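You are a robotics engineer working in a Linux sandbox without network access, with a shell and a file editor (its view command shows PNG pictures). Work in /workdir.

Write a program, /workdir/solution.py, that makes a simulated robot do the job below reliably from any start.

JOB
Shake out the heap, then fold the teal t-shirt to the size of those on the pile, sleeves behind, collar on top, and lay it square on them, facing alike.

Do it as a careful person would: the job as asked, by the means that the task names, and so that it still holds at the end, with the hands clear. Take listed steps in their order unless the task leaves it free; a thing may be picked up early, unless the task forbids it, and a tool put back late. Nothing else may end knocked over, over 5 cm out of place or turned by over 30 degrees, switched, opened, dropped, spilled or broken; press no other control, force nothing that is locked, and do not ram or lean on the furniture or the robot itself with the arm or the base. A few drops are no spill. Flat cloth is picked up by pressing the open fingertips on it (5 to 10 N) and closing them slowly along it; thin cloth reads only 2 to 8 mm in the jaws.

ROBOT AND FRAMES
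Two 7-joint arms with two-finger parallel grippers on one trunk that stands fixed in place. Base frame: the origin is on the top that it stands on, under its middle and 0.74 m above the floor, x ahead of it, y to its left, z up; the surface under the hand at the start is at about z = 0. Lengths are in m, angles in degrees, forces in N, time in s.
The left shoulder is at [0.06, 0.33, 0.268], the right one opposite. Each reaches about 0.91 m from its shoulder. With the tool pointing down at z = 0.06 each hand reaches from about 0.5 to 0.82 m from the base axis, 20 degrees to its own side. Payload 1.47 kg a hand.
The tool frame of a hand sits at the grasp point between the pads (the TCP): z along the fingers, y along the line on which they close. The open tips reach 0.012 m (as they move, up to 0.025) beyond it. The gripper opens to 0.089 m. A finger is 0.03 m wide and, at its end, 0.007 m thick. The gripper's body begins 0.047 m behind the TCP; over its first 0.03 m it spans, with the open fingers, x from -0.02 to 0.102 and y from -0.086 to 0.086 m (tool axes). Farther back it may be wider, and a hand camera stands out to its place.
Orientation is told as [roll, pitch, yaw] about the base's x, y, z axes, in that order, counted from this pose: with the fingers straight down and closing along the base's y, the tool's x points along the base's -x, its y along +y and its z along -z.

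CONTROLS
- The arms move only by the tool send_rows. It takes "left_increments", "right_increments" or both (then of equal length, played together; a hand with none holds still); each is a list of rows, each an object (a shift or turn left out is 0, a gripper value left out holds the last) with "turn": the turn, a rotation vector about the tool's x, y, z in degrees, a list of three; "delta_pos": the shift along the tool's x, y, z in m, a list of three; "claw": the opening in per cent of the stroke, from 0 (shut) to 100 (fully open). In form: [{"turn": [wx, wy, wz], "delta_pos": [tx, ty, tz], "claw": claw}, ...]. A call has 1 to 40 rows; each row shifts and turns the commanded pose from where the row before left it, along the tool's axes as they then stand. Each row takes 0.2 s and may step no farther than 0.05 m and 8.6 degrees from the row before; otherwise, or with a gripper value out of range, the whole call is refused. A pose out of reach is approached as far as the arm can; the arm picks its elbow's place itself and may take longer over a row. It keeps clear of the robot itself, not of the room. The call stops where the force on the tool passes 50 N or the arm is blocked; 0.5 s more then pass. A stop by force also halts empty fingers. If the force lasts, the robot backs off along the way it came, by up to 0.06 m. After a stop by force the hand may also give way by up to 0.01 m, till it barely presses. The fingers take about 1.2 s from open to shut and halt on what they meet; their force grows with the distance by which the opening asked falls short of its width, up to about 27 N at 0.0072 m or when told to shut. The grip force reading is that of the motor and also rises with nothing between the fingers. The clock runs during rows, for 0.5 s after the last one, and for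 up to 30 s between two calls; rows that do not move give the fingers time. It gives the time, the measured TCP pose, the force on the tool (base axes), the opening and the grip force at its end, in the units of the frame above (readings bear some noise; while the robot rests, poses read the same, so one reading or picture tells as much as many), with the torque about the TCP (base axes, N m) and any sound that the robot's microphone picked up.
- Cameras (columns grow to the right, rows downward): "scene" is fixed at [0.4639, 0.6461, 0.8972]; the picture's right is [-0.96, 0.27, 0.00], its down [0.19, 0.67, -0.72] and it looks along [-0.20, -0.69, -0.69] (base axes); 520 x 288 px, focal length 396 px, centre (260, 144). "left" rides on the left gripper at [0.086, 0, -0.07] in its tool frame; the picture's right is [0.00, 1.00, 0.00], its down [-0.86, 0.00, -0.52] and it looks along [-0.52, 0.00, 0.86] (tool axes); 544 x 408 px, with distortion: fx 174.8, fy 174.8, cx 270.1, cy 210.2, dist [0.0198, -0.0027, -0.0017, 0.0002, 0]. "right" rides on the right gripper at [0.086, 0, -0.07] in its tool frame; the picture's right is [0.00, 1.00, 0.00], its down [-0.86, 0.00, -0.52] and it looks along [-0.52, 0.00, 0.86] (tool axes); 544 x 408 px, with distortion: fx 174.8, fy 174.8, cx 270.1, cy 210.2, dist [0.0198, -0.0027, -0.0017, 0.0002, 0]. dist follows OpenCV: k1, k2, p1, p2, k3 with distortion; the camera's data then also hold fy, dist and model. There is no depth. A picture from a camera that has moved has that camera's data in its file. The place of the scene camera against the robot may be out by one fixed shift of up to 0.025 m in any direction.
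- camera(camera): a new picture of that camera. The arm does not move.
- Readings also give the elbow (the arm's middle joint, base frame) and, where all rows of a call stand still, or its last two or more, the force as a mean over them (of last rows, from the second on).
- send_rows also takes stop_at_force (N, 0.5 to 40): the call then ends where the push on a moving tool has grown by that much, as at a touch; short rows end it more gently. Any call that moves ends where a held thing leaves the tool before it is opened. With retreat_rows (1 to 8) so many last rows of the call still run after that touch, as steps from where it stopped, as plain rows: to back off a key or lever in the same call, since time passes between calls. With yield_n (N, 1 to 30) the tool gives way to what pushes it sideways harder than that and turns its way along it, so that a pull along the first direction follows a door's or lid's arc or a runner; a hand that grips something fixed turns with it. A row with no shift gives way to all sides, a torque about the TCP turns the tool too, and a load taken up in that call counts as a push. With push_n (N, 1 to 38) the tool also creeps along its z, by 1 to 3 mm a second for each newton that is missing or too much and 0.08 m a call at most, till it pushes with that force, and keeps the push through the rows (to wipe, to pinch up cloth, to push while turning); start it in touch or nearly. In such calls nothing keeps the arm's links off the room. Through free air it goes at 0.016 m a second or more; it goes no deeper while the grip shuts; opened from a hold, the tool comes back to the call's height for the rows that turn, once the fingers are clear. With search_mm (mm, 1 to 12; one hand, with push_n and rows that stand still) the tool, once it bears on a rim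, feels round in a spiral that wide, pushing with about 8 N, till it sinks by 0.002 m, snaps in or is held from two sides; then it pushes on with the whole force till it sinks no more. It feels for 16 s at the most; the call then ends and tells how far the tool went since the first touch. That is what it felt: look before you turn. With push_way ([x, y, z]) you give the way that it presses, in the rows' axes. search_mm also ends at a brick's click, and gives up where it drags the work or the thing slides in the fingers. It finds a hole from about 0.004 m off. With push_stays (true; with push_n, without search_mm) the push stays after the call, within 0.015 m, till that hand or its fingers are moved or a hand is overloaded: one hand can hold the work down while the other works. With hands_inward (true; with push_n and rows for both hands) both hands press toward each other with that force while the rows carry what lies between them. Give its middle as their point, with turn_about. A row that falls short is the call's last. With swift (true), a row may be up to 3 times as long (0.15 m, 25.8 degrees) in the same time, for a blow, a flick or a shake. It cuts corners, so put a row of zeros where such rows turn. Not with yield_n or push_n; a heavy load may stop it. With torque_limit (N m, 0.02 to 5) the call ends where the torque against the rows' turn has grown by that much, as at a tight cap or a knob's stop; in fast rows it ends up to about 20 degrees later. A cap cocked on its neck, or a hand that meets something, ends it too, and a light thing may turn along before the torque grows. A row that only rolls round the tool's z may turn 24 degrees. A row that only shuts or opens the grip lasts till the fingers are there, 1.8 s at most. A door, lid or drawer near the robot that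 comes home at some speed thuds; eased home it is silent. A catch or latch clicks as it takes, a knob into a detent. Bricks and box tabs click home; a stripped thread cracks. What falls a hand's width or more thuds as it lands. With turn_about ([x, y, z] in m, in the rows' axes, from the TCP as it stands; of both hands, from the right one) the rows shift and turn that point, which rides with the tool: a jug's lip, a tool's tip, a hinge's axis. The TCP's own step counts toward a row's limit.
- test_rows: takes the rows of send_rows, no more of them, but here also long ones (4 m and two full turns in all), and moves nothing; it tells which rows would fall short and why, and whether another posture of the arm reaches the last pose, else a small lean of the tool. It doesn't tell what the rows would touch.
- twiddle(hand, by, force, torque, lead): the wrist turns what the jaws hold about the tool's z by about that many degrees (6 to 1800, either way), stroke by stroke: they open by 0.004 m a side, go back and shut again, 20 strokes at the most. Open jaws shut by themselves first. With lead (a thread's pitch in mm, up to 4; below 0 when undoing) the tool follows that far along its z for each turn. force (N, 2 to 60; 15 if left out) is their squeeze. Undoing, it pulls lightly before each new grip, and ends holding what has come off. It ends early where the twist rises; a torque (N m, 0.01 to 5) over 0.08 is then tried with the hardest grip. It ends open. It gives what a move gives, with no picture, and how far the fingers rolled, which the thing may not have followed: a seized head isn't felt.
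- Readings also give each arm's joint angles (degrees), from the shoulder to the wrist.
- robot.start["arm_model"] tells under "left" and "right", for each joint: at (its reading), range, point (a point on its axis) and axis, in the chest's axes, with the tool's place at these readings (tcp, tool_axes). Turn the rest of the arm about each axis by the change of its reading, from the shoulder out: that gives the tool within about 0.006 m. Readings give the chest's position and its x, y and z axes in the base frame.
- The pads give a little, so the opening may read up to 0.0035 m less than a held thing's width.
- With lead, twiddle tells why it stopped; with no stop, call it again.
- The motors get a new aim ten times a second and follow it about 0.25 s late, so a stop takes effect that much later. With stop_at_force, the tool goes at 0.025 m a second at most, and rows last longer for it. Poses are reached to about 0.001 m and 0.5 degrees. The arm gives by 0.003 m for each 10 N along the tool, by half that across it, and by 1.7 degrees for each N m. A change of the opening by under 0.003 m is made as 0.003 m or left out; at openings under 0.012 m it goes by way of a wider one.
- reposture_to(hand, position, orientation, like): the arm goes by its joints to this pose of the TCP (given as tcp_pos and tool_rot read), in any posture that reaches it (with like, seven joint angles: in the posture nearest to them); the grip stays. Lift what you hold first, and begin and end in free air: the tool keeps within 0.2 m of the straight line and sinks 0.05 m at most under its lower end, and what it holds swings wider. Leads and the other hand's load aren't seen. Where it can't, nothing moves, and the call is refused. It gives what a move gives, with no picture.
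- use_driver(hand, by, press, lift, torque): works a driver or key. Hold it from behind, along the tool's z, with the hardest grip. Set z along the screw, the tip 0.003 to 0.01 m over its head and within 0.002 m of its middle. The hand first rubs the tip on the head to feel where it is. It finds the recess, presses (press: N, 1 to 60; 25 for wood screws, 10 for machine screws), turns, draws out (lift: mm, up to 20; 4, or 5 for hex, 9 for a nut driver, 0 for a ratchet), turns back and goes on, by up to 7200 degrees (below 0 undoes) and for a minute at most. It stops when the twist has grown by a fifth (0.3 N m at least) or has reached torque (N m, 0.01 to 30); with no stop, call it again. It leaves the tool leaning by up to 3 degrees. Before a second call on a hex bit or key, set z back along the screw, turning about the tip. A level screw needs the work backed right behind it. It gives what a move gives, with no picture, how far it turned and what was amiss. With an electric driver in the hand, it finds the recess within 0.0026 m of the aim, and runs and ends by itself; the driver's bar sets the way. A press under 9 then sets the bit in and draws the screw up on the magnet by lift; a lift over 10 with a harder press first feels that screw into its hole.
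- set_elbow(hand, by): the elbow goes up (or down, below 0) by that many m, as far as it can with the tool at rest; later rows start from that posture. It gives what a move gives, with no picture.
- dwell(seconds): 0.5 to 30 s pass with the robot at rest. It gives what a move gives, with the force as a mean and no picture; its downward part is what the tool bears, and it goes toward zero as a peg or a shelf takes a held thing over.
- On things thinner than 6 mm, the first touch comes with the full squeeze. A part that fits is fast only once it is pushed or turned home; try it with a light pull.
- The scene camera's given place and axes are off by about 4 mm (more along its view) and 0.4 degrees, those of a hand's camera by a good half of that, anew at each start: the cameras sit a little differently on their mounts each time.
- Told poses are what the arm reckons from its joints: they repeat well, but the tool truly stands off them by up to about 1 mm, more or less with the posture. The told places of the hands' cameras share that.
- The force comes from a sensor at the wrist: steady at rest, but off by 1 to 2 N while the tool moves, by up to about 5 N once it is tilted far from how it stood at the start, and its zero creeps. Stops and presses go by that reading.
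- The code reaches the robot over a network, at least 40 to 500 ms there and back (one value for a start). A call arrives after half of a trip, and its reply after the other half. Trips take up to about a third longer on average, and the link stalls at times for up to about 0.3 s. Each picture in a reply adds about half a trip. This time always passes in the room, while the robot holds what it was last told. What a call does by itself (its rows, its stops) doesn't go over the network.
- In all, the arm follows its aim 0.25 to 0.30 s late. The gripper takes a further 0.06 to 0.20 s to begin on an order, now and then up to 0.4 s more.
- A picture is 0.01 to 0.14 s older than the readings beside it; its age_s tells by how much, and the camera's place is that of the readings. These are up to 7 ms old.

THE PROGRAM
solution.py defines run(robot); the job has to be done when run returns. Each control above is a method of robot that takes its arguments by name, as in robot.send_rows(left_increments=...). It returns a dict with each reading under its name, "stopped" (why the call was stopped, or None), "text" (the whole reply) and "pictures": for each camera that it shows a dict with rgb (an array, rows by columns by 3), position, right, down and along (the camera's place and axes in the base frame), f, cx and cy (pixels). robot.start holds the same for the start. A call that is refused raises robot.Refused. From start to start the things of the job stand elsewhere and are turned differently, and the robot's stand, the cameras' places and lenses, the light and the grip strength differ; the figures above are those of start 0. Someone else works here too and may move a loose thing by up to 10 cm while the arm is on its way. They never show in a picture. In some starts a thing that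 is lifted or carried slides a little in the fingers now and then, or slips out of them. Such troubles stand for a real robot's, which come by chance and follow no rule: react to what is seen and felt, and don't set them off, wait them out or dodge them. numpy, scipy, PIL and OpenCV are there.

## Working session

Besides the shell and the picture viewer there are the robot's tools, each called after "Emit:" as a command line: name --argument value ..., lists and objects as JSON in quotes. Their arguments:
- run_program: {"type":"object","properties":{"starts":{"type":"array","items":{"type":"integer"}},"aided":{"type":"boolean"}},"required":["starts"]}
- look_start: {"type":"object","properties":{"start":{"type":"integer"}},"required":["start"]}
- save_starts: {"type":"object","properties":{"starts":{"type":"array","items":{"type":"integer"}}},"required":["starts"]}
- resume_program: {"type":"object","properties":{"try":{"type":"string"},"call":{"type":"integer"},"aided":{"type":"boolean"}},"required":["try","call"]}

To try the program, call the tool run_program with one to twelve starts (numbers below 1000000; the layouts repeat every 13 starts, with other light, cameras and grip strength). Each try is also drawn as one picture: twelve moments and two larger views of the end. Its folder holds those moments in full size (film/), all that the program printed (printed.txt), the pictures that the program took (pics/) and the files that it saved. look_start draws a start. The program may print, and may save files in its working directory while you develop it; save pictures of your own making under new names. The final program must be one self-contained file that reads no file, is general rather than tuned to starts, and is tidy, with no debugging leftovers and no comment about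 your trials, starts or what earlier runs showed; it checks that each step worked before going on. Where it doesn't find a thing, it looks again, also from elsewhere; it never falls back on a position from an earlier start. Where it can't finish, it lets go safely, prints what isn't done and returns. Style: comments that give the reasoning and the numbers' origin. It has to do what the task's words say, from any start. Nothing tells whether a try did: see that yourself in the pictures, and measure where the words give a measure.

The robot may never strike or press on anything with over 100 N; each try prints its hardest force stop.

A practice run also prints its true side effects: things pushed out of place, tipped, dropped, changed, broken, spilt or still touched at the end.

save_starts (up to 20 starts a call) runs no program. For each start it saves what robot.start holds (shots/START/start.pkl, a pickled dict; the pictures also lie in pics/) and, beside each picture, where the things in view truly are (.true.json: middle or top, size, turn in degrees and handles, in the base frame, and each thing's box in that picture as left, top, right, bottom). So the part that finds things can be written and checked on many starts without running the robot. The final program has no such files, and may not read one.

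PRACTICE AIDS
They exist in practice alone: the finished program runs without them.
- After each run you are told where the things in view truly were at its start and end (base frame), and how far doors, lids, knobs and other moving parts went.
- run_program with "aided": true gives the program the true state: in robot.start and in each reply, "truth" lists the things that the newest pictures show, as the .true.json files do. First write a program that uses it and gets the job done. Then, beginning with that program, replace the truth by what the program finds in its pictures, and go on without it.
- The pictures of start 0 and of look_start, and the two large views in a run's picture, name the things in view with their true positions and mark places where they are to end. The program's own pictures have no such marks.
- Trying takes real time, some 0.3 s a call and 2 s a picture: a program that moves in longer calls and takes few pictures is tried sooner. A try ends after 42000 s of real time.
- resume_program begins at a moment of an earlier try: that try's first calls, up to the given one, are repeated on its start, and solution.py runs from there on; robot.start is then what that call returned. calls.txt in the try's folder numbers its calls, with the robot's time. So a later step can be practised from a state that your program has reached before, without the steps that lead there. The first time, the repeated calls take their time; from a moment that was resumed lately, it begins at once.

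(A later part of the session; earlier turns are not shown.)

View /workdir/dev/m.png

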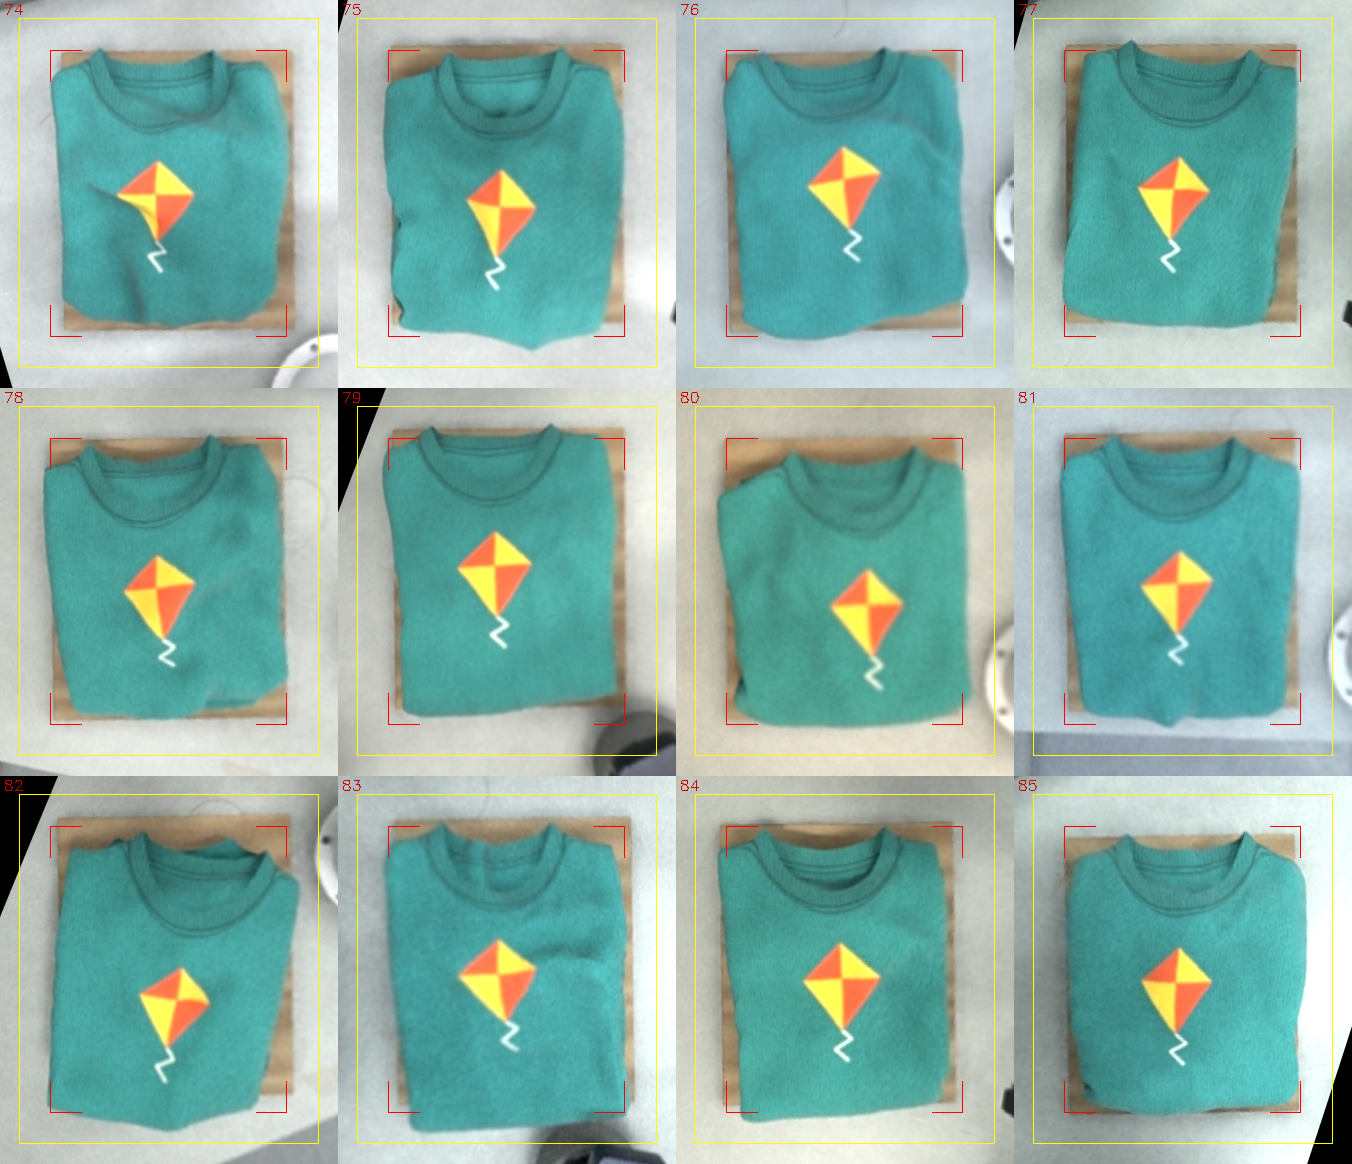

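```bash
cd /workdir/dev; head -40 ../runs/019_start84/calls.txt | cut -c1-200; ls ../runs/019_start84/pics | head -30 | tr '\n' ' '; ls ../runs/019_start84/film; cat src/c_body.py
```

```text
1 1.8 s send_rows
2 3.5 s reposture_to
3 5.4 s reposture_to
4 7.0 s send_rows
5 8.8 s reposture_to
6 11.0 s reposture_to
7 12.6 s send_rows
8 14.4 s reposture_to
9 16.6 s reposture_to
10 18.2 s send_rows
11 19.9 s reposture_to
12 21.9 s reposture_to
13 23.5 s send_rows
14 25.6 s reposture_to
15 26.5 s reposture_to
16 27.3 s send_rows
17 29.4 s reposture_to
18 30.9 s reposture_to
19 32.1 s reposture_to
20 33.7 s reposture_to
21 33.7 s camera
22 33.9 s camera
23 36.4 s reposture_to
24 36.5 s camera
25 38.0 s send_rows
26 38.0 s camera
27 40.3 s reposture_to
28 42.6 s reposture_to
29 42.6 s camera
30 42.8 s camera
31 47.7 s reposture_to
32 52.6 s reposture_to
33 53.6 s send_rows
34 56.8 s send_rows
35 60.0 s send_rows
36 62.8 s send_rows
37 66.8 s send_rows
38 69.2 s reposture_to
39 69.3 s camera
40 74.2 s reposture_to
000_left.json 000_left.png 000_right.json 000_right.png 000_scene.json 000_scene.png 027_left.json 027_left.png 028_right.json 028_right.png 030_right.json 030_right.png 032_right.json 032_right.png 036_left.json 036_left.png 037_right.json 037_right.png 050_right.json 050_right.png 070_left.json 070_left.png 071_right.json 071_right.png 092_left.json 092_left.png 093_right.json 093_right.png 115_left.json 115_left.png 00_0s.png
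01_22s.png
02_40s.png
03_67s.png
04_88s.png
05_114s.png
06_140s.png
07_178s.png
08_214s.png
09_271s.png
10_317s.png
11_386s.png


# ---------------------------------------------------------------- moving the arms

def subdivide(waypoints, step, turn):
    """Poses along waypoints (... by m by 6), at most step m and turn degrees apart.

    All leading entries share the number of poses, so that two hands stay in time."""
    legs = np.diff(waypoints, axis=-2)
    need = np.maximum(np.linalg.norm(legs[..., :3], axis=-1) / step,
                      (np.abs(legs[..., 3]) + np.linalg.norm(legs[..., 4:], axis=-1)) / turn)
    counts = np.ceil(need.reshape(-1, need.shape[-1]).max(0) - 1e-6).astype(int)
    counts[-1] = max(counts[-1], 1)
    return np.concatenate([waypoints[..., i, None, :] + legs[..., i, None, :] * (np.arange(1, n + 1) / n)[:, None]
                           for i, n in enumerate(counts) if n], axis=-2)


def nearest(balls_a, balls_b):
    """Least gap between two arms' balls; leading axes broadcast."""
    squares = ((balls_a ** 2).sum(-1)[..., :, None] + (balls_b ** 2).sum(-1)[..., None, :]
               - 2 * balls_a @ balls_b.swapaxes(-1, -2))
    return (np.sqrt(np.maximum(squares, 0)) - Arm.WIDE_RADII[:, None] - Arm.WIDE_RADII).min((-1, -2))


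class Step:
    """One stretch of a hand's route: its choices and their drawbacks, in seconds.

    A route may begin with a fresh step, which brings an empty hand from anywhere, and from above,
    to one of the poses in choices (n by 6). In other steps (n by waypoints by 6) the hand turns
    evenly to the last waypoint's yaw and lean, which count from its bearing as it took the
    cloth. Waypoints that are places alone (n by waypoints by 3) leave the bearing as it is."""

    def __init__(self, choices, costs=0.0):
        self.choices = np.asarray(choices, float)
        self.costs = np.broadcast_to(costs, len(self.choices))
        self.fresh = self.choices.ndim == 2


STAY = Step(np.zeros((1, 0, 3)))
CLEAR = 0.09      # the height at which empty fingers travel, above the heap and the pile

# For each step the waypoints by hand; the least margin on the way; the cost; the postures in
# which fresh steps begin; and the balls of all postures on the way.
Plan = namedtuple("Plan", "legs margin cost starts swept")


class Routes:
    """The routes of one hand that are still in the running, step by step."""

    def __init__(self, body, hand, number):
        self.body, self.hand, self.arm, self.number = body, hand, body.arms[hand], number
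        self.now = body.margins(hand, body.joints(hand))[0]
        self.begin(body.joints(hand)[None], body.aim[hand][None], body.taken_at[hand][None], np.zeros(1))

    def begin(self, q, poses, taken, cost):
        self.start, self.q, self.last, self.taken, self.cost = q, q, poses, taken, cost
        self.margin = np.ones(len(q))
        self.balls = np.zeros((len(q), 0, len(Arm.RADII), 3), np.float32)
        self.waypoints = []

    def worth_trying(self, poses):
        """Which poses leave the wrist, 0.27 m behind the fingertips, in reach and free."""
        wrists = poses[:, :3] - 0.27 * pose_axes(poses)[:, :, 2]
        reach = np.linalg.norm(wrists - self.arm.points[0], axis=1)
        room = np.minimum.reduce([self.body.room.clearance(wrists, 0.045), reach - 0.17, 0.74 - reach])
        return room >= min(0, room.max() - 0.01)

    def descents(self, step):
        """Begins anew above each choice of a fresh step, with the elbow swung three ways: it
        creeps to one side as the hand goes on, and may have to set off from the other."""
        worth = self.worth_trying(step.choices)
        ends, costs = (np.repeat(a[worth], 3, 0) for a in (step.choices, step.costs))
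        rolls = np.tile(np.radians([0, -40, 40]), worth.sum())
        over = ends.copy()
        over[:, 2] = np.maximum(over[:, 2] + 0.075 * (over[:, 2] < 0.14), CLEAR)
        q = self.arm.reach(over, rolls)
        travel = np.abs(q - self.body.joints(self.hand))
        # With the upper arm upright the robot cannot set its roll, which then moves no elbow.
        unsure = travel[:, 2] * np.exp(-(q[:, 1] / 0.12) ** 2)
        self.now = self.body.WANTED_MARGIN
        self.begin(q, over, ends, 0.5 * travel.max(1) + np.abs(rolls) + 10 * unsure)
        return np.stack([over, ends], 1), np.arange(len(q)), costs

    def ways(self, step):
        """Every route continued by every choice, from its last pose on; whose continuation
        each is, and what the choice costs."""
        if step.fresh:
            return self.descents(step)
        parent, choice = np.divmod(np.arange(len(self.q) * len(step.choices)), len(step.choices))
        last, ends = self.last[parent], step.choices[choice]
        ways = np.repeat(last[:, None], 1 + ends.shape[1], 1)
        ways[:, 1:, :3] = ends[..., :3]
        if ends.shape[2] == 6:
            taken, end = self.taken[parent], ends[:, -1]
            end = pose_from(end[:, :3], pose_axes(end) @ TOOL_DOWN @ pose_axes(taken), end[:, 3] + taken[:, 3])
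            ways[..., 3:] = np.linspace(last[:, 3:], end[:, 3:], ways.shape[1], axis=1)
        worth = self.worth_trying(ways[:, -1])
        return ways[worth], parent[worth], step.costs[choice[worth]]

    def extend(self, ways, parent, cost, paths, partner=None, standing=None):
        """Keeps the best continuations. partner is the path of the other hand's fingers where
        that hand moves too, standing the other arm's balls where it has to stay as it is."""
        body = self.body
        q, nimble = self.arm.follow(self.q[parent], paths)
        margin, balls = body.margins(self.hand, q)
        short = np.linalg.norm(balls[..., -1, :] + TIP * pose_axes(paths)[..., 2] - paths[..., :3], axis=-1)
        margin = np.minimum(margin, 0.03 - 5 * short)
        # A hand in a tight spot may leave it: the shortfall is forgiven at first, unless it grows.
        fade = body.fade(self.balls.shape[1] + np.arange(paths.shape[1]))
        margin = margin + max(0, body.WANTED_MARGIN - self.now) * fade * (margin > self.now - 0.001)
        if standing is not None:
            margin = np.minimum(margin, nearest(balls, standing))
        margin = margin.min(1)
        # Joint travel stands for time. Near a singular posture the joints race and the real
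        # arm may go another way than foreseen, so such routes are made dear.
        travel = np.abs(np.diff(np.concatenate([self.q[parent, None], q], 1), axis=1)).max(2).sum(1)
        cost = (cost + self.cost[parent] + body.penalty(margin) + travel / 1.5
                + 12 * np.maximum(0, 1 - nimble.min(1) / 0.035) ** 2 + 4 * (q[..., 5].min(1) < 0))
        if partner is not None:
            # Two hands that each keep to their side of the middle between them cannot meet.
            apart = paths[..., :3] - partner
            apart /= np.linalg.norm(apart, axis=-1, keepdims=True) + 1e-9
            near = balls[:, :, Arm.WRIST:] - (paths[..., None, :3] + partner[:, None]) / 2
            side = (np.einsum("ntbi,nti->ntb", near, apart) - Arm.RADII[Arm.WRIST:]).min((1, 2))
            cost += 30 * np.maximum(0, 0.01 - side)
        # A beginning that looks dear now may be the only one that can go on, so the best few are
        # kept for each swing of the elbow and each third of the last joint's range.
        order = np.argsort(cost)
        order = order[cost[order] < cost[order[0]] + 50]
        family = np.round(self.start[parent[order]][:, [2, 6]] / np.radians([40, 120])) @ [1, 3]
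        keep = np.concatenate([order[family == f][:self.number // len(set(family))] for f in set(family)])
        keep = keep[np.argsort(cost[keep])]
        old = parent[keep]
        self.waypoints = [w[old] for w in self.waypoints] + [ways[keep, 1:]]
        self.balls = np.concatenate([self.balls[old], balls[keep]], 1)
        self.margin = np.minimum(self.margin[old], margin[keep])
        self.start, self.taken = self.start[old], self.taken[old]
        self.q, self.last, self.cost = q[keep, -1], ways[keep, -1], cost[keep]


class Body:
    """The two arms: absolute poses, routes that are checked against the room, and pictures."""

    WANTED_MARGIN = 0.025    # more clearance than this earns a route nothing
    LEAST_MARGIN = 0.002

    def __init__(self, robot, room, reading):
        self.robot, self.room, self.reading = robot, room, reading
        chest = np.array(robot.start["chest position"])
        self.arms = {h: Arm(robot.start["arm_model"][h], chest) for h in HANDS}
        self.aim = {h: self.measured(h) for h in HANDS}
        self.taken_at = dict(self.aim)
        self.holding = set()
        self.rests = {h: self.possible_rests(h) for h in HANDS}

    def possible_rests(self, hand):
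        """The postures of rest, turned every way that the room allows, and their balls.

        An arm in a corner has few of them, so variations make up the number."""
        turns = np.radians(np.arange(-105, 106, 15))
        plain = np.repeat(Arm.RESTS, len(turns), 0)
        plain[:, 0] = np.tile(turns, len(Arm.RESTS))
        varied = Arm.RESTS[0] + np.random.default_rng(0).normal(0, [0.7, 0.3, 0.5, 0.2, 0.3, 0.3, 0.7], (3000, 7))
        q = np.vstack([plain, varied])
        margin, balls = self.margins(hand, q)
        fit = (margin > 0.01) & (balls[:, -1, 2] > 0.15)
        fit[len(plain):] &= np.cumsum(fit)[len(plain):] <= 24
        return q[fit], balls[fit]

    def measured(self, hand, near_yaw=0.0):
        turn = Rotation.from_euler("xyz", self.reading[hand + "_tool_rot"], degrees=True)
        axes = turn.as_matrix() @ TOOL_DOWN
        return pose_from(self.reading[hand + "_tcp_pos"] + TIP * axes[:, 2], axes, near_yaw)

    def joints(self, hand):
        return np.radians(self.reading[hand + "_joint angles"])

    def balls(self, hand):
        return self.arms[hand].balls(self.joints(hand))

    def gap(self, hand):
        return self.reading[hand + "_finger_gap"]

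    def force(self, hand):
        return np.array(self.reading[hand + "_wrist_force"])

    def clock(self):
        return self.reading["clock"]

    def picture(self, camera):
        return self.robot.camera(camera=camera)["pictures"][camera]

    # ---- checking routes

    def margins(self, hand, q):
        """The room that postures q leave, and their balls.

        Nearness to a joint's limit counts as lack of room, too: 1 degree as 2 mm."""
        arm = self.arms[hand]
        balls = arm.balls(q)
        spare = np.degrees(np.minimum(q - arm.limits[:, 0], arm.limits[:, 1] - q))
        spare[..., 3] = np.minimum(spare[..., 3], np.degrees(q[..., 3]) - 30)   # a stretched elbow

        def from_column(base, height, radius):
            return from_segment(balls, [*base, 0], [*base, height]) - radius - Arm.RADII

        from_shoulder = np.linalg.norm(balls - balls[..., 1:2, :], axis=-1) - Arm.WIDE_RADII[1] - Arm.RADII
        # The fingers (the last ball) are meant to touch the table, but the robot lets them no
        # nearer than 0.1 m to the axis of the arm's foot.
        gaps = [self.room.clearance(balls, Arm.RADII)[..., 1:], (balls[..., 2] - Arm.RADII + 0.01)[..., :-1],
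                from_column(arm.base, 0.3, 0.068)[..., Arm.WRIST:], from_column(arm.base, 0.08, 0.095)[..., -1:],
                from_column(self.arms[OTHER[hand]].base, 0.3, 0.08), from_shoulder[..., Arm.WRIST:], 0.002 * (spare - 4)]
        return np.minimum.reduce([g.min(-1) for g in gaps]), balls

    def penalty(self, margin):
        return (100 * np.maximum(0, self.WANTED_MARGIN - margin)
                + (margin < self.LEAST_MARGIN) * (100 - 1000 * margin))

    @staticmethod
    def fade(index):
        return np.clip(1.3 - 0.3 * index, 0, 1)

    def search(self, steps):
        """The best Plan through steps (by hand: a list for one, or two lists of equal length)."""
        hands = list(steps)
        routes = [Routes(self, h, 48 if len(steps[h]) > 9 else 18) for h in hands]
        for pair in zip(*steps.values()):
            ways, parents, costs = zip(*(r.ways(step) for r, step in zip(routes, pair)))
            longest = max(2, *(w.shape[1] for w in ways))
            ways = [np.pad(w, [(0, 0), (0, longest - w.shape[1]), (0, 0)], "edge") for w in ways]
            both = np.concatenate(ways)
            paths = subdivide(both, 0.06, 22)
            if any(step.fresh for step in pair):
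                paths = np.concatenate([both[:, :1], paths], 1)
            paths = np.split(paths, [len(ways[0])])
            for i, hand in enumerate(hands):
                # An idle, empty hand is not looked at here: it will make way.
                other = ({"partner": paths[1 - i][..., :3].mean(0)} if len(hands) == 2
                         else {"standing": self.balls(OTHER[hand])} if OTHER[hand] in self.holding else {})
                routes[i].extend(ways[i], parents[i], costs[i], paths[i], **other)
        if len(hands) == 1:
            # An idle arm needs some posture of rest that is clear of the whole route.
            idle = self.rests[OTHER[hands[0]]][1]
            between = np.array([nearest(balls[:, None], idle).min(0).max() for balls in routes[0].balls])
            between += OTHER[hands[0]] in self.holding
            total = routes[0].cost + self.penalty(between)
            picks = [np.argmin(total)]
            margin, cost = min(routes[0].margin[picks[0]], between[picks[0]]), total.min()
        else:
            a, b = routes
            between = np.array([nearest(balls, b.balls).min(1) for balls in a.balls])
            total = a.cost[:, None] + b.cost + self.penalty(between)
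            picks = np.unravel_index(np.argmin(total), total.shape)
            margin, cost = min(a.margin[picks[0]], b.margin[picks[1]], between[picks]), total[picks]
        chosen = list(zip(hands, routes, picks))
        legs = [{h: r.waypoints[k][i] for h, r, i in chosen} for k in range(len(routes[0].waypoints))]
        return Plan(legs, margin, cost, {h: r.start[i] for h, r, i in chosen if steps[h][0].fresh},
                    np.concatenate([r.balls[i] for _, r, i in chosen]))

    def plan(self, steps, what):
        """As search, but fails where even the best route has no room."""
        plan = self.search(steps)
        if plan.margin < self.LEAST_MARGIN:
            raise Failure(f"the arms have no room for {what}")
        return plan

    # ---- taking empty hands from posture to posture

    def joint_way(self, hand, start, goal, other):
        """Postures that lead on straight lines from start to goal, past the other arm's balls;
        None where none are found."""
        def margins(q):
            margin, balls = self.margins(hand, q)
            over_cloth = (balls[..., 2] - Arm.RADII - self.room.ground(balls))[..., Arm.WRIST:].min(-1) - 0.05
            return np.minimum.reduce([margin, over_cloth, nearest(balls, other)])

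        if nearest(self.arms[hand].balls(goal), other) < self.LEAST_MARGIN:
            return None
        direct = margins(np.linspace(start, goal, 25))
        # The way cannot be roomier than its ends.
        tight = max(0, self.WANTED_MARGIN - min(direct[0], direct[-1]))
        if direct.min() > min(0.012, self.WANTED_MARGIN - tight - 0.002):
            return [goal]
        # Otherwise two postures on the way are drawn in toward a rest, and shaken up.
        chance = np.random.default_rng(0)
        for count, shaking in ((300, 0.12), (900, 0.4)):
            shares = np.sort(chance.random((count, 2, 1)), 1) + chance.normal(0, 0.25, (count, 1, 7))
            via = start + np.clip(shares, 0, 1) * (goal - start)
            rests = Arm.RESTS[chance.integers(len(Arm.RESTS), size=(count, 1))]
            drawn_in = np.minimum(1, 1.5 * chance.random((count, 2, 1))) * [0, 1, 0, 1, 1, 1, 0]
            via += (rests - via) * drawn_in + chance.normal(0, shaking, (count, 1, 7))
            ways = np.concatenate([np.tile(start, (count, 1, 1)), via, np.tile(goal, (count, 1, 1))], 1)
            margin = margins(np.linspace(ways[:, :-1], ways[:, 1:], 10, axis=2)).min((1, 2))
            # For a hand that is high up and nearly level, the robot may pick quite another posture.
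            tips, tools = self.arms[hand].forward(via.reshape(-1, 7))[:2]
            plain = ((tips[:, 2] < 0.36) & (tools[:, 2, 2] < -0.6)).reshape(-1, 2).all(1)
            good = plain & (margin > min(self.LEAST_MARGIN, self.WANTED_MARGIN - tight - 0.001))
            if good.any():
                travel = np.abs(np.diff(ways, axis=1))
                cost = (travel.max(2) + travel.mean(2)).sum(1) + 3 * self.penalty(margin + tight)
                return list(ways[good][np.argmin(cost[good]), 1:])
        return None

    def ranked_rests(self, hand, avoid):
        """Postures of rest, first those that are easy to get to and well clear of the balls in avoid."""
        now = self.joints(hand)
        q = self.rests[hand][0] + [0, 0, 0, 0, 0, 0, now[6] / 2]
        q = np.vstack([q[self.margins(hand, q)[0] > 0.01], self.rests[hand][0]])
        margin, balls = self.margins(hand, np.linspace(now, q, 7))
        apart = nearest(balls[-1, :, None], avoid).min(1)
        on_the_way = np.minimum(margin, nearest(balls, self.balls(OTHER[hand])))[1:].min(0)
        return q[np.argsort(np.abs(q - now).max(1) + self.penalty(np.minimum(margin[-1], apart))
                            + 30 * np.maximum(0, 0.1 - apart) + 2 * (on_the_way < 0.012))]

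    def moves_for(self, order):
        """The postures that take the arms through order (pairs of hand and goal), or None."""
        at, moves = {h: self.joints(h) for h in HANDS}, []
        for hand, goal in order:
            if not np.array_equal(goal, at[hand]):
                way = self.joint_way(hand, at[hand], goal, self.arms[OTHER[hand]].balls(at[OTHER[hand]]))
                if way is None:
                    return None
                at[hand], moves = goal, moves + [(hand, q) for q in way]
        return moves

    def moves_to(self, plan):
        """The postures that take the arms to where plan begins, and an idle arm out of its way."""
        goals = {h: plan.starts.get(h, self.joints(h)) for h in HANDS}
        rests = {}
        for hand in sorted(set(HANDS) - self.holding, key=lambda h: (h in plan.legs[0], h)):
            other = OTHER[hand]
            coming = self.arms[other].balls(np.linspace(self.joints(other), goals[other], 8))
            idle = hand not in plan.legs[0]
            rests[hand] = self.ranked_rests(hand, np.concatenate([coming, plan.swept]) if idle else coming)
            if idle and nearest(np.concatenate([coming, plan.swept]), self.balls(hand)).min() < 0.06:
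                goals[hand] = rests[hand][0]
        # One arm goes after the other. Where they are in each other's way, one rests in between,
        # and if need be both.
        turns = [[(h, goals[h]), (OTHER[h], goals[OTHER[h]])] for h in HANDS]
        orders = turns + [[(turn[1][0], rests[turn[1][0]][0])] + turn for turn in turns if turn[1][0] in rests]
        chance = np.random.default_rng(0)
        for k in range(40):
            resting = [(h, chance.choice(rests[h][:10 + k])) for h, _ in turns[k % 2] if h in rests]
            orders.append(resting[k % 3 == 0:] + turns[k // 2 % 2])
        found = []
        for k, order in enumerate(orders):
            found += [moves for moves in [self.moves_for(order)] if moves is not None]
            if found and (k >= 3 or len(found[-1]) <= 3):
                return min(found, key=len)
        raise Failure("the arms are in each other's way")

    def begin(self, plan):
        """Takes the arms to where plan begins. Should the robot choose another posture than the one
        asked for, the rest of the way is worked out anew."""
        if not any(all(self.reposture(hand, q) for hand, q in self.moves_to(plan)) for _ in range(3)):
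            raise Failure("the arms do not take the postures asked for")
        for hand in plan.starts:
            self.aim[hand] = self.measured(hand, plan.legs[0][hand][-1, 3])

    def swing(self, hand, q):
        tip, tool = (a[0] for a in self.arms[hand].forward(q[None])[:2])
        self.reading.update(self.robot.reposture_to(
            hand=hand, position=(tip - TIP * tool[:, 2]).tolist(), like=np.degrees(q).tolist(),
            orientation=Rotation.from_matrix(tool @ TOOL_DOWN).as_euler("xyz", degrees=True).tolist()))
        self.aim[hand] = self.measured(hand)
        return self.reading["stopped"]

    def reposture(self, hand, q, halvings=2):
        """Goes to posture q, and tells whether the arm stands so."""
        arm, before = self.arms[hand], self.joints(hand)
        try:
            stopped = self.swing(hand, q)
            if stopped:
                # The way back is the only one that is known to be free.
                with suppress(self.robot.Refused):
                    self.swing(hand, before)
                raise Failure(stopped)
        except self.robot.Refused:
            # The robot refuses a swing that strays far from the straight line. Its halves stray
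            # less, and a quarter is short enough to be done in rows.
            if halvings:
                return all(self.reposture(hand, part, halvings - 1) for part in ((before + q) / 2, q))
            self.taken_at[hand] = np.zeros(6)
            goal = pose_from(*arm.forward(q[None])[:2], self.aim[hand][3])
            self.go(self.plan({hand: [Step([goal])]}, "a move").legs)
        return np.linalg.norm(self.balls(hand) - arm.balls(q), axis=1).max() < 0.04

    # ---- sending rows

    def send(self, paths, openings=None, **options):
        """Plays poses, one a row. openings maps a hand to one opening in m, or one for each row."""
        count = len(next(iter(paths.values())))
        for first in range(0, count, 40):
            rows = {}
            for hand, path in paths.items():
                poses = np.vstack([self.aim[hand], path[first:first + 40]])
                back = pose_axes(poses).swapaxes(1, 2)
                tcp = poses[:, :3] - TIP * back[:, 2]
                shifts = (back[:-1] @ np.diff(tcp, axis=0)[..., None])[..., 0]
                turns = Rotation.from_matrix(back[:-1] @ back[1:].swapaxes(1, 2)).as_rotvec(degrees=True)
                rows[hand] = [{"delta_pos": s.tolist(), "turn": t.tolist()} for s, t in zip(shifts, turns)]
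                if openings and hand in openings:
                    for row, opening in zip(rows[hand], np.broadcast_to(openings[hand], count)[first:]):
                        row["claw"] = float(np.clip(100 * opening / STROKE, 0, 100))
                self.aim[hand] = poses[-1]
            reply = self.robot.send_rows(**{h + "_increments": r for h, r in rows.items()}, **options)
            self.reading.update(reply)
            stopped = reply["stopped"]
            for hand in paths:
                now = self.measured(hand, self.aim[hand][3])
                short = np.linalg.norm((now - self.aim[hand])[:3])
                if short > 0.02 and "push_n" not in options:
                    stopped = stopped or f"the {hand} hand fell short of its goal"
                # Under load the arm gives way, so there the pose asked for is the better guess.
                if stopped or "push_n" in options or short > 0.01 or np.linalg.norm(self.force(hand)) < 3:
                    self.aim[hand] = now
            if stopped:
                return stopped
        return None

    def move(self, legs, openings=None, speed=0.22, rest=0, **options):
        """Goes through the waypoints of legs at speed (m/s), then stands still for rest rows."""
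        hands = list(legs[0])
        ways = {h: self.aim[h][None] for h in hands}
        for leg in legs:
            count = len(next(iter(leg.values())))
            ways = {h: np.vstack([way, leg[h] if h in leg else way[[-1] * count]]) for h, way in ways.items()}
        ways = np.array(list(ways.values()))
        swift = speed > 0.225
        # A row lasts 0.2 s, and may turn by 8.6 degrees (a swift one by 25.8).
        paths = subdivide(ways, speed * 0.2, 20 if swift else 8.2)
        if swift:
            # Half steps at both ends, so that the hand sets off and arrives gently.
            first, last = (ways[:, :1] + paths[:, :1]) / 2, paths[:, -1:]
            before = paths[:, -2:-1] if paths.shape[1] > 1 else first
            paths = np.concatenate([first, paths[:, :-1], (before + last) / 2, last], 1)
            options["swift"] = True
        paths = np.concatenate([paths] + [paths[:, -1:]] * rest, 1)
        return self.send(dict(zip(hands, paths)), openings, **options)

    def go(self, legs, openings=None, **options):
        """As move, for moves that nothing should stop."""
        stopped = self.move(legs, openings, **options)
        if stopped:
            raise Failure(stopped)

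    def grip(self, openings):
        """Only opens or shuts; such a row lasts till the fingers are there."""
        self.send({h: self.aim[h][None] for h in openings}, openings)
```

View /workdir/runs/019_start84/film.png

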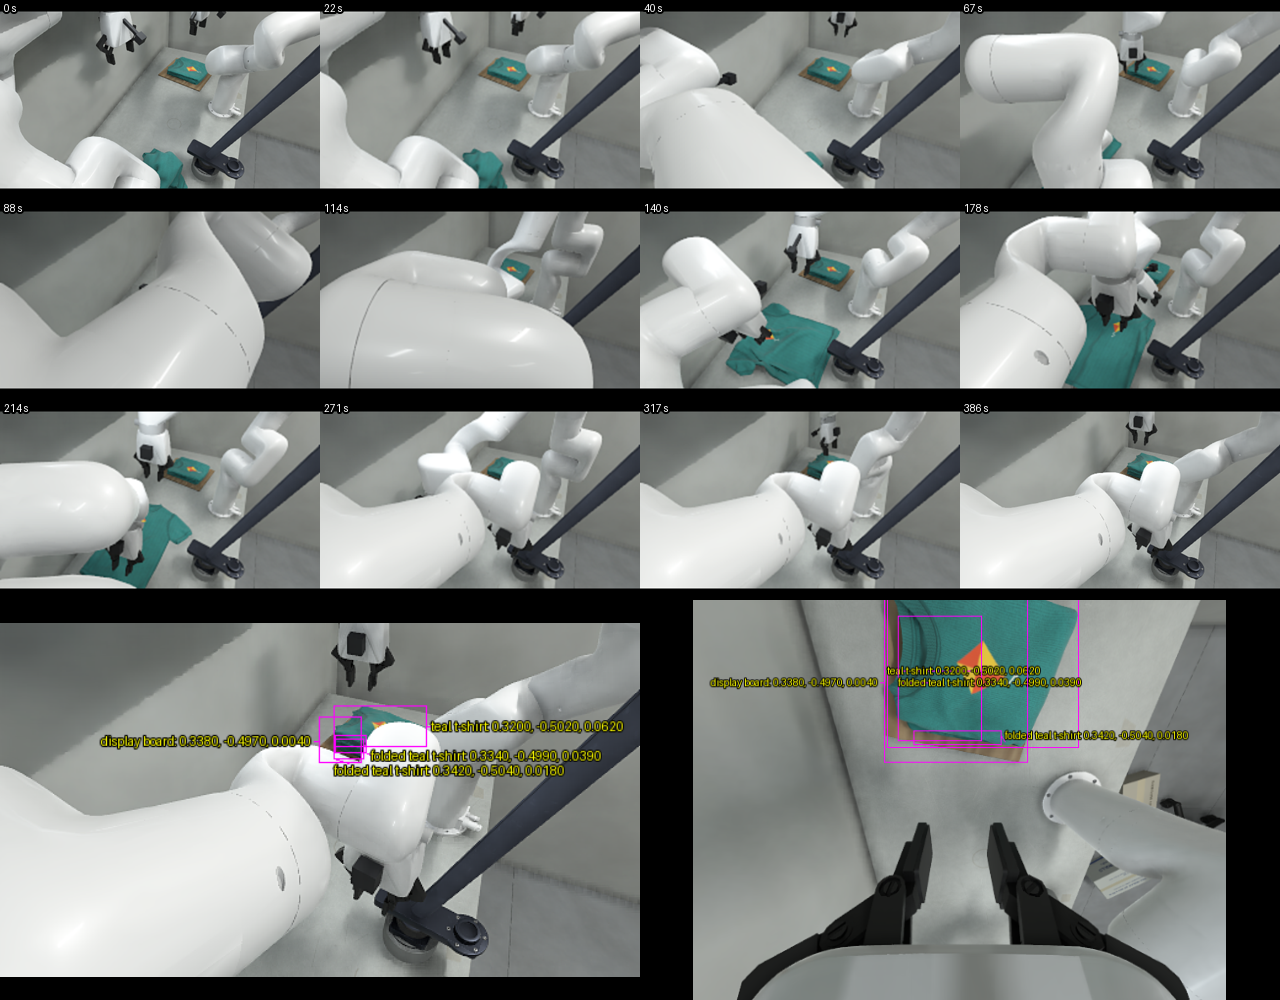

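Emit:
save_starts --starts '[84,79,78]'

```text
shots/84: start.pkl, pics/000_scene.true.json, pics/000_right.true.json, pics/000_left.true.json
shots/79: start.pkl, pics/000_scene.true.json, pics/000_right.true.json, pics/000_left.true.json
shots/78: start.pkl, pics/000_scene.true.json, pics/000_right.true.json, pics/000_left.true.json
```

```bash
cd /workdir/dev; cat src/a_geometry.py; cat why.py; cat st.py
```

```text
"""Shakes out a t-shirt, folds it like those on the pile, and lays it square on them.

Cloth that is turned over on the table stays lumpy, while cloth that hangs falls smooth. So each
fold is made by lifting the shirt where the crease is to be, and laying it down again:

1. One hand shakes the heap out and trails it, till the other can take its far end.
2. Both hands hang it from a shoulder and the hem, till it lies flat and face up.
3. Held along one crease and then the other, it is laid onto its own sides and sleeves.
4. One hand lifts this strip by its middle, so that the hem falls behind, and lays it on the pile.
5. There it is smoothed and measured. If it is not neat, it is taken off and folded anew.

Lengths are in m and angles in degrees, unless said otherwise."""

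from collections import namedtuple
from contextlib import suppress
from functools import partial
from itertools import product

import numpy as np
import cv2
from scipy import ndimage
from scipy.spatial.transform import Rotation

HANDS = ("left", "right")
OTHER = {"left": "right", "right": "left"}
TOOL_DOWN = np.diag([-1.0, 1.0, -1.0])   # tool axes at roll = pitch = yaw = 0
STROKE = 0.089                           # the gripper's full opening
READY = 0.04                             # the opening at which an empty hand is kept
TIP = 0.025                              # from the TCP to the tips of the shut fingers


class Failure(Exception):
    """A step that did not work; the text says which."""


class Missed(Failure):
    """A pinch that caught no cloth, and so has left the shirt as it was."""


class Unfinished(Exception):
    """The job is given up; the text says what is not done."""


def unit(v):
    v = np.asarray(v, float)
    return v / max(np.linalg.norm(v), 1e-12)


def heading(v):
    """Direction of a horizontal vector in degrees."""
    return float(np.degrees(np.arctan2(v[1], v[0])))


def direction(degrees):
    return np.array([np.cos(np.radians(degrees)), np.sin(np.radians(degrees))])


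def above(xy, z):
    return np.array([xy[0], xy[1], z])


def across(v):
    """A horizontal vector turned a quarter turn to the left."""
    return np.array([-v[1], v[0]])


def mirrored(vectors, line):
    """Horizontal vectors mirrored in the line along a unit vector."""
    return 2 * np.multiply.outer(vectors @ line, line) - vectors


def wrap(degrees):
    return (degrees + 180.0) % 360.0 - 180.0


def pose(xy, z, yaw=0.0, lean=(0.0, 0.0)):
    """A hand's pose as six numbers that can be blended linearly.

    The place is that of the fingertips, from which held cloth hangs. yaw turns the tool about
    its own axis (0: the fingers close along y and the camera is on the -x side); lean then
    swings the fingers from straight down toward that horizontal direction, by its length in
    degrees."""
    return np.array([xy[0], xy[1], z, yaw, lean[0], lean[1]], float)


def pose_axes(poses):
    """Rotation matrices of an array of poses."""
    p = np.asarray(poses, float).reshape(-1, 6)
    zero = np.zeros(len(p))
    swing = Rotation.from_rotvec(np.stack([p[:, 5], -p[:, 4], zero], 1), degrees=True)
    twist = Rotation.from_rotvec(np.stack([zero, zero, p[:, 3]], 1), degrees=True)
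    return ((swing * twist).as_matrix() @ TOOL_DOWN).reshape(np.shape(poses)[:-1] + (3, 3))


def pose_from(places, axes, near_yaw=0.0):
    """The poses that have these fingertip places and rotation matrices."""
    z = axes[..., 2]
    level = np.linalg.norm(z[..., :2], axis=-1, keepdims=True)
    poses = np.concatenate([places, 0 * level, z[..., :2] / (level + 1e-12)
                            * np.degrees(np.arctan2(level, -z[..., 2:]))], -1)
    twist = pose_axes(poses).swapaxes(-1, -2) @ axes
    yaw = np.degrees(np.arctan2(twist[..., 0, 1], twist[..., 0, 0]))
    poses[..., 3] = near_yaw + wrap(yaw - near_yaw)
    return poses


def cross(a, b):
    """np.cross over the last axis, without its overhead."""
    return a[..., [1, 2, 0]] * b[..., [2, 0, 1]] - a[..., [2, 0, 1]] * b[..., [1, 2, 0]]


def from_segment(points, a, b):
    """Distances of points from the segment between a and b."""
    a, b = np.asarray(a, points.dtype), np.asarray(b, points.dtype)
    rel, along = points - a, b - a
    rel = rel - np.clip(rel @ along / (along @ along), 0, 1)[..., None] * along
    return np.sqrt(np.einsum("...i,...i", rel, rel))


def crossing(starts, ends):
    """The point nearest to the lines through starts and ends."""
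    flats = [np.eye(len(a)) - np.outer(unit(b - a), unit(b - a)) for a, b in zip(starts, ends)]
    return np.linalg.pinv(sum(flats)) @ sum(flat @ a for flat, a in zip(flats, starts))


class Arm:
    """Kinematics of one arm, from robot.start["arm_model"], for many postures at once."""

    # Balls that cover the hand with its fingers READY (x, y, z in the tool frame, and radius):
    # flange with plug, body, linkage, camera with its stalk, the box opposite, and the fingers.
    HAND_BALLS = np.array([[0, 0.02, -0.160, 0.044], [0, -0.02, -0.160, 0.044],
                           [0, 0.02, -0.105, 0.038], [0, -0.02, -0.105, 0.038],
                           [0, 0.036, -0.055, 0.030], [0, -0.036, -0.055, 0.030],
                           [0.086, 0, -0.078, 0.024], [0.055, 0, -0.105, 0.018],
                           [-0.038, 0, -0.085, 0.026], [-0.038, 0, -0.115, 0.026],
                           [0, 0, 0, 0.020]])
    # Radii for shoulder (3), upper arm (2), elbow (2), forearm (4), wrist (3) and last motor (2).
    LINK_RADII = np.array([0.06, 0.055, 0.055, 0.058, 0.058, 0.062, 0.055, 0.052, 0.05, 0.05, 0.045,
                           0.045, 0.045, 0.048, 0.045, 0.045])
    RADII = np.concatenate([LINK_RADII, HAND_BALLS[:, 3]]).astype(np.float32)
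    # The robot keeps its arms farther from each other than their shells need, most at the shoulders.
    WIDE_RADII = RADII + np.repeat(np.float32([0.02, 0.008, 0]), [5, 8, 14])
    WRIST = len(LINK_RADII) - 3      # the balls from this one on move with the hand
    # Postures with the hand about 0.2 m over the table, 0.27, 0.35 and 0.45 m ahead of the base.
    RESTS = np.radians([[0, -40, 0, 158, 0, 62, 0], [0, -20, 0, 145, 0, 55, 0], [0, 0, 0, 120, 0, 60, 0]])

    def __init__(self, model, chest):
        self.at = np.radians(model["at"])
        self.limits = np.radians(model["range"])
        self.points = np.array(model["point"]) + chest
        self.axes = np.array([unit(a) for a in model["axis"]])
        self.tool = Rotation.from_matrix(np.array(model["tool_axes"]).T).as_matrix()
        self.tip = np.array(model["tcp"]) + chest + TIP * self.tool[:, 2]
        self.skew = np.array([np.cross(np.eye(3), a) for a in self.axes])
        self.skew2 = self.skew @ self.skew
        self.base = self.points[0, :2]

    def forward(self, q):
        """Fingertips, tool axes, joint points and joint axes for postures q (n by 7, radians)."""
        turn = (q - self.at)[:, :, None, None]
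        spin = np.eye(3) + np.sin(turn) * self.skew + (1 - np.cos(turn)) * self.skew2
        links = np.empty_like(spin)
        links[:, 0] = spin[:, 0]
        for i in range(1, 7):
            links[:, i] = links[:, i - 1] @ spin[:, i]
        steps = np.diff(np.vstack([self.points, self.tip]), axis=0)
        chain = self.points[0] + np.cumsum((links @ steps[:, :, None])[..., 0], axis=1)
        points = np.concatenate([np.broadcast_to(self.points[0], (len(q), 1, 3)), chain[:, :6]], 1)
        return chain[:, 6], links[:, 6] @ self.tool, points, (links @ self.axes[:, :, None])[..., 0]

    def correction(self, q, places, axes, free=1):
        """The smallest step of the free joints toward fingertip places and tool axes, by damped
        least squares, and the Jacobians it rests on."""
        tip, tool, points, joint_axes = self.forward(q)
        twist = 0.5 * cross(tool.swapaxes(1, 2), axes.swapaxes(1, 2)).sum(1)
        error = np.concatenate([places - tip, twist], 1)
        jac = np.concatenate([cross(joint_axes, tip[:, None] - points), joint_axes], 2).swapaxes(1, 2) * free
        gram = jac @ jac.swapaxes(1, 2)
        step = jac.swapaxes(1, 2) @ np.linalg.solve(gram + 1e-4 * np.eye(6), error[..., None])
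        return np.clip(step[..., 0], -0.5, 0.5), jac

    def follow(self, q, paths):
        """Postures along paths (n by steps by 6) from postures q, and how nimble each is.

        The robot's controller takes the smallest joint step for each row, so the same is done
        here. Nimbleness is about 0.1 in an easy posture and 0 in a singular one."""
        goals = pose_axes(paths)
        q = np.array(np.broadcast_to(q, (len(paths), 7)))
        postures, nimble = np.empty(paths.shape[:2] + (7,)), np.empty(paths.shape[:2])
        for k in range(paths.shape[1]):
            for _ in range(2):
                step, jac = self.correction(q, paths[:, k, :3], goals[:, k])
                q = q + step
            postures[:, k] = q
            nimble[:, k] = np.sqrt(np.abs(np.linalg.det(jac @ jac.swapaxes(1, 2))))
        return postures, nimble

    def reach(self, goals, rolls):
        """Postures for the poses goals with the third joint at rolls (radians).

        They are led there from an easy posture that faces the goal, so elbow and wrist bend the
        usual way."""
        axes = pose_axes(goals)
        out = (goals[:, :3] - 0.15 * axes[:, :, 2])[:, :2] - self.base
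        q = np.tile(self.RESTS[1], (len(goals), 1))
        q[:, 0] = self.axes[0, 2] * np.arctan2(out[:, 1], out[:, 0])
        tip, tool, _, _ = self.forward(q)
        starts = pose_from(tip, tool, goals[:, 3])
        q[:, 6] = np.sign(self.axes[6] @ self.tool[:, 2]) * np.radians(starts[:, 3] - goals[:, 3])
        starts[:, 3] = goals[:, 3]
        for share in (0.2, 0.4, 0.6, 0.8, 1, 1):
            between = starts + share * (goals - starts)
            q[:, [0, 2]] += (share * rolls - q[:, 2])[:, None] * [-1, 1]
            for _ in range(2):
                q = q + self.correction(q, between[:, :3], pose_axes(between), np.arange(7) != 2)[0]
        # Where a goal cannot be reached with that roll, the roll gives way.
        return np.radians(wrap(np.degrees(self.follow(q, np.stack([goals, goals], 1))[0][:, -1])))

    def balls(self, q):
        """Centres of the balls (radii: RADII) that cover the arm in postures q (... by 7)."""
        tip, tool, p, axes = self.forward(np.reshape(q, (-1, 7)))
        tcp = tip - TIP * tool[:, :, 2]
        # The forearm lies on the fifth joint's axis, which passes beside the elbow.
        root = p[:, 4] + axes[:, 4] * ((p[:, 3] - p[:, 4]) * axes[:, 4]).sum(1, keepdims=True)
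        upper, fore = p[:, 2] - p[:, 1], p[:, 4] - root
        # The housings of shoulder, elbow and wrist bulge along their joints' axes, to mirrored
        # sides on the two arms (whose first axes point up and down).
        side = axes * self.axes[0, 2]
        links = [p[:, 1], p[:, 1] + 0.06 * side[:, 1], p[:, 1] + 0.28 * upper + 0.05 * side[:, 1],
                 p[:, 1] + 0.5 * upper, p[:, 1] + 0.78 * upper - 0.02 * side[:, 3],
                 p[:, 3], p[:, 3] - 0.055 * side[:, 3]]
        links += [root + fore * t for t in (0.12, 0.35, 0.56, 0.78)]
        links += [root + 0.76 * fore - 0.055 * side[:, 5], p[:, 4] - 0.062 * side[:, 5], p[:, 4]]
        links += [tcp - tool[:, :, 2] * back for back in (0.255, 0.20)]
        hand = tcp[:, None] + self.HAND_BALLS[:, :3] @ tool.swapaxes(1, 2)
        balls = np.concatenate([np.stack(links, 1), hand], 1).astype(np.float32)
        return balls.reshape(np.shape(q)[:-1] + (-1, 3))


class Room:
    """The table and what limits the arms around it.

    Table coordinates are (depth, run): the distance from the back edge and from the left end.
    The sizes were measured in the cameras' pictures; where the table stands is found anew."""

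    LENGTH, DEPTH = 1.19, 0.60
    SHELF_DEPTH, SHELF_HEIGHT = 0.30, 0.64      # with 0.05 m to spare at its edge
    # The post between the arms (ends and radius): its foot, its bracket, and the rod that
    # leans backward.
    POST = [([0, 0, 0], [0, 0, 0.05], 0.052), ([0.04, 0, 0.12], [-0.04, 0, 0.12], 0.04),
            ([-0.004, 0, 0.12], [-0.2, 0, 0.9], 0.025)]

    def __init__(self, corner, angle):
        self.corner = np.asarray(corner, float)      # back left corner
        self.angle = angle
        self.ahead = direction(angle)                # toward the wall
        self.left = across(self.ahead)
        self.pile = None

    def place(self, depth, run):
        return self.corner - depth * self.ahead - run * self.left

    def depth(self, points):
        return (self.corner - np.asarray(points)[..., :2]) @ self.ahead

    def run(self, points):
        return (self.corner - np.asarray(points)[..., :2]) @ self.left

    def ground(self, points):
        """The height of what the shirt may lie on beneath points."""
        return self.pile.top * (self.pile.outside(points) < 0.02) if self.pile else 0

    def clearance(self, balls, radii):
        """Distances of balls from the nearest of walls, shelf, post and pile."""
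        depth, z = self.depth(balls), balls[..., 2]
        # The shelf's brackets slope down to 0.04 m below it at the wall.
        out, below = depth - self.SHELF_DEPTH, self.SHELF_HEIGHT - z - np.maximum(0.04 - 0.27 * depth, 0)
        shelf = np.where((out > 0) & (below > 0), np.hypot(out, below), np.maximum(out, below))
        post = [from_segment(balls, a, b) - radius for a, b, radius in self.POST]
        pile = [self.pile.distance(balls)] if self.pile else []
        return np.minimum.reduce([depth, self.LENGTH + 0.01 - self.run(balls), shelf] + post + pile) - radii
def why(b,plan):
    legs=plan.legs; hands=list(legs[0]); ways={h:b.aim[h][None] for h in hands}
    for h in plan.starts: ways[h]=legs[0][h][-1:].copy(); ways[h][0,2]=max(CLEAR,ways[h][0,2])
    for leg in legs:
        n=len(next(iter(leg.values()))); ways={h:np.vstack([w,leg[h] if h in leg else w[[-1]*n]]) for h,w in ways.items()}
    paths=subdivide(np.array(list(ways.values())),0.04,12); B={}; out=[]
    for h,p in zip(hands,paths):
        arm=b.arms[h]; q,nim=arm.follow(plan.starts.get(h,b.joints(h)),p[None]); q=q[0]; balls=B[h]=arm.balls(q); room=b.room; R=Arm.RADII
        depth,z=room.depth(balls),balls[...,2]; o,be=depth-room.SHELF_DEPTH,room.SHELF_HEIGHT-z-np.maximum(.04-.27*depth,0)
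        T={'wall':depth-R,'side':1.2-room.run(balls)-R,'shelf':np.where((o>0)&(be>0),np.hypot(o,be),np.maximum(o,be))-R,
           'post':np.min([from_segment(balls,a,c)-r for a,c,r in room.POST],0)-R,'table':(z-R+.01)[:,:-1],
           'lim':.002*(np.degrees(np.minimum(q-arm.limits[:,0],arm.limits[:,1]-q))-4),'elbow':.002*(np.degrees(q[:,3:4])-34),
           'own':(from_segment(balls,[*arm.base,0],[*arm.base,.3])-.07-R)[:,Arm.WRIST:],'other':from_segment(balls,[*b.arms[OTHER[h]].base,0],[*b.arms[OTHER[h]].base,.3])-.065-R,
           'pile':(room.pile.distance(balls)-R) if room.pile else np.ones((len(q),1)),'nimble':nim[0][:,None]-.015,'short':.03-10*np.linalg.norm(arm.forward(q)[0]-p[:,:3],axis=1)[:,None]}
        for k,t in T.items():
            if t.min()<0.008:
                i,j=np.unravel_index(t.argmin(),t.shape); out.append(f"{h} {k}[{j}] {t.min():.3f} at {i}/{len(p)} d{room.depth(p[i]):.2f} r{room.run(p[i]):.2f} z{p[i,2]:.2f} yaw{p[i,3]:.0f} lean{p[i,4:].round()} q{np.degrees(q[i]).round().astype(int).tolist()}")
    if len(hands)==1:
        q,bl=b.rests[OTHER[hands[0]]]; m=nearest(B[hands[0]][:,None],bl); k=m.min(0).argmax()
        if m.min(0).max()<.008: out.append('idle %.3f n%d q%s at %d'%(m.min(0).max(),len(q),np.degrees(q[k]).round(),m[:,k].argmin()))
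    for h in HANDS:
        if h not in B: B[h]=b.balls(h)+(0 if h in b.holding else 9)
    n=nearest(B['left'],B['right'])
    if n.min()<0.008: out.append(f'arms {n.min():.3f} at {n.argmin()}/{len(n)}')
    return out
_search=Body.search
def _s(self,steps):
    r=_search(self,steps)
    import os
    if r[1]<float(os.environ.get('WHY',0.002)): print('  WHY',round(float(r[1]),3),'\n      '.join(why(self,r)))
    return r
Body.search=_s
_jw=Body.joint_way
def _j(self,hand,start,goal,other):
    r=_jw(self,hand,start,goal,other)
    if r is None:
        m,b=self.margins(hand,np.linspace(start,goal,9))
        print('  WHY noway',hand,np.degrees(start).round(),np.degrees(goal).round(),(m*1000).round(),(((b[...,2]-Arm.RADII)[...,Arm.WRIST:].min(-1)-.05)*1000).round(),(nearest(b,other)*1000).round())
    return r
Body.joint_way=_j
"""helpers to replay states of a run"""
import fake,sys,glob,pickle,re,numpy as np
np.set_printoptions(precision=3,suppress=True,linewidth=200)
G=fake.load(); Arm=G['Arm']
def states(run,n): return {d['n']:d for d in (eval(l,{'np':np,'array':np.array}) for l in open(glob.glob(f'/workdir/runs/{run}_start{n}/state.txt')[0]))}
def room_of(run,n):
    D=pickle.load(open(sorted(glob.glob(f'/workdir/runs/{run}_start{n}/v*.pkl'))[0],'rb')); room=G['Room'](D['corner'],D['angle'])
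    L=open(f'/workdir/runs/{run}_start{n}/log.txt').read(); x,y,w,l,t,yaw=map(float,re.findall(r'pile=mid \[ *(\S+) +(\S+) *\] w(\S+) l(\S+) top(\S+) yaw(\S+)',L)[0])
    p=room.pile=G['Pile'].__new__(G['Pile']); p.middle=np.array([x,y]); p.width,p.length,p.top=w,l,t; dn=-G['direction'](yaw+90); p.frame=G['Frame'](p.middle-dn*l/2,dn); return room
def body_at(run,n,call):
    r=fake.Fake(n%13,G); S=states(run,n); r.start.update({k:v for k,v in S[call].items() if k.startswith(('left_','right_'))}); return G['Body'](r,room_of(run,n),dict(r.start)),S
```

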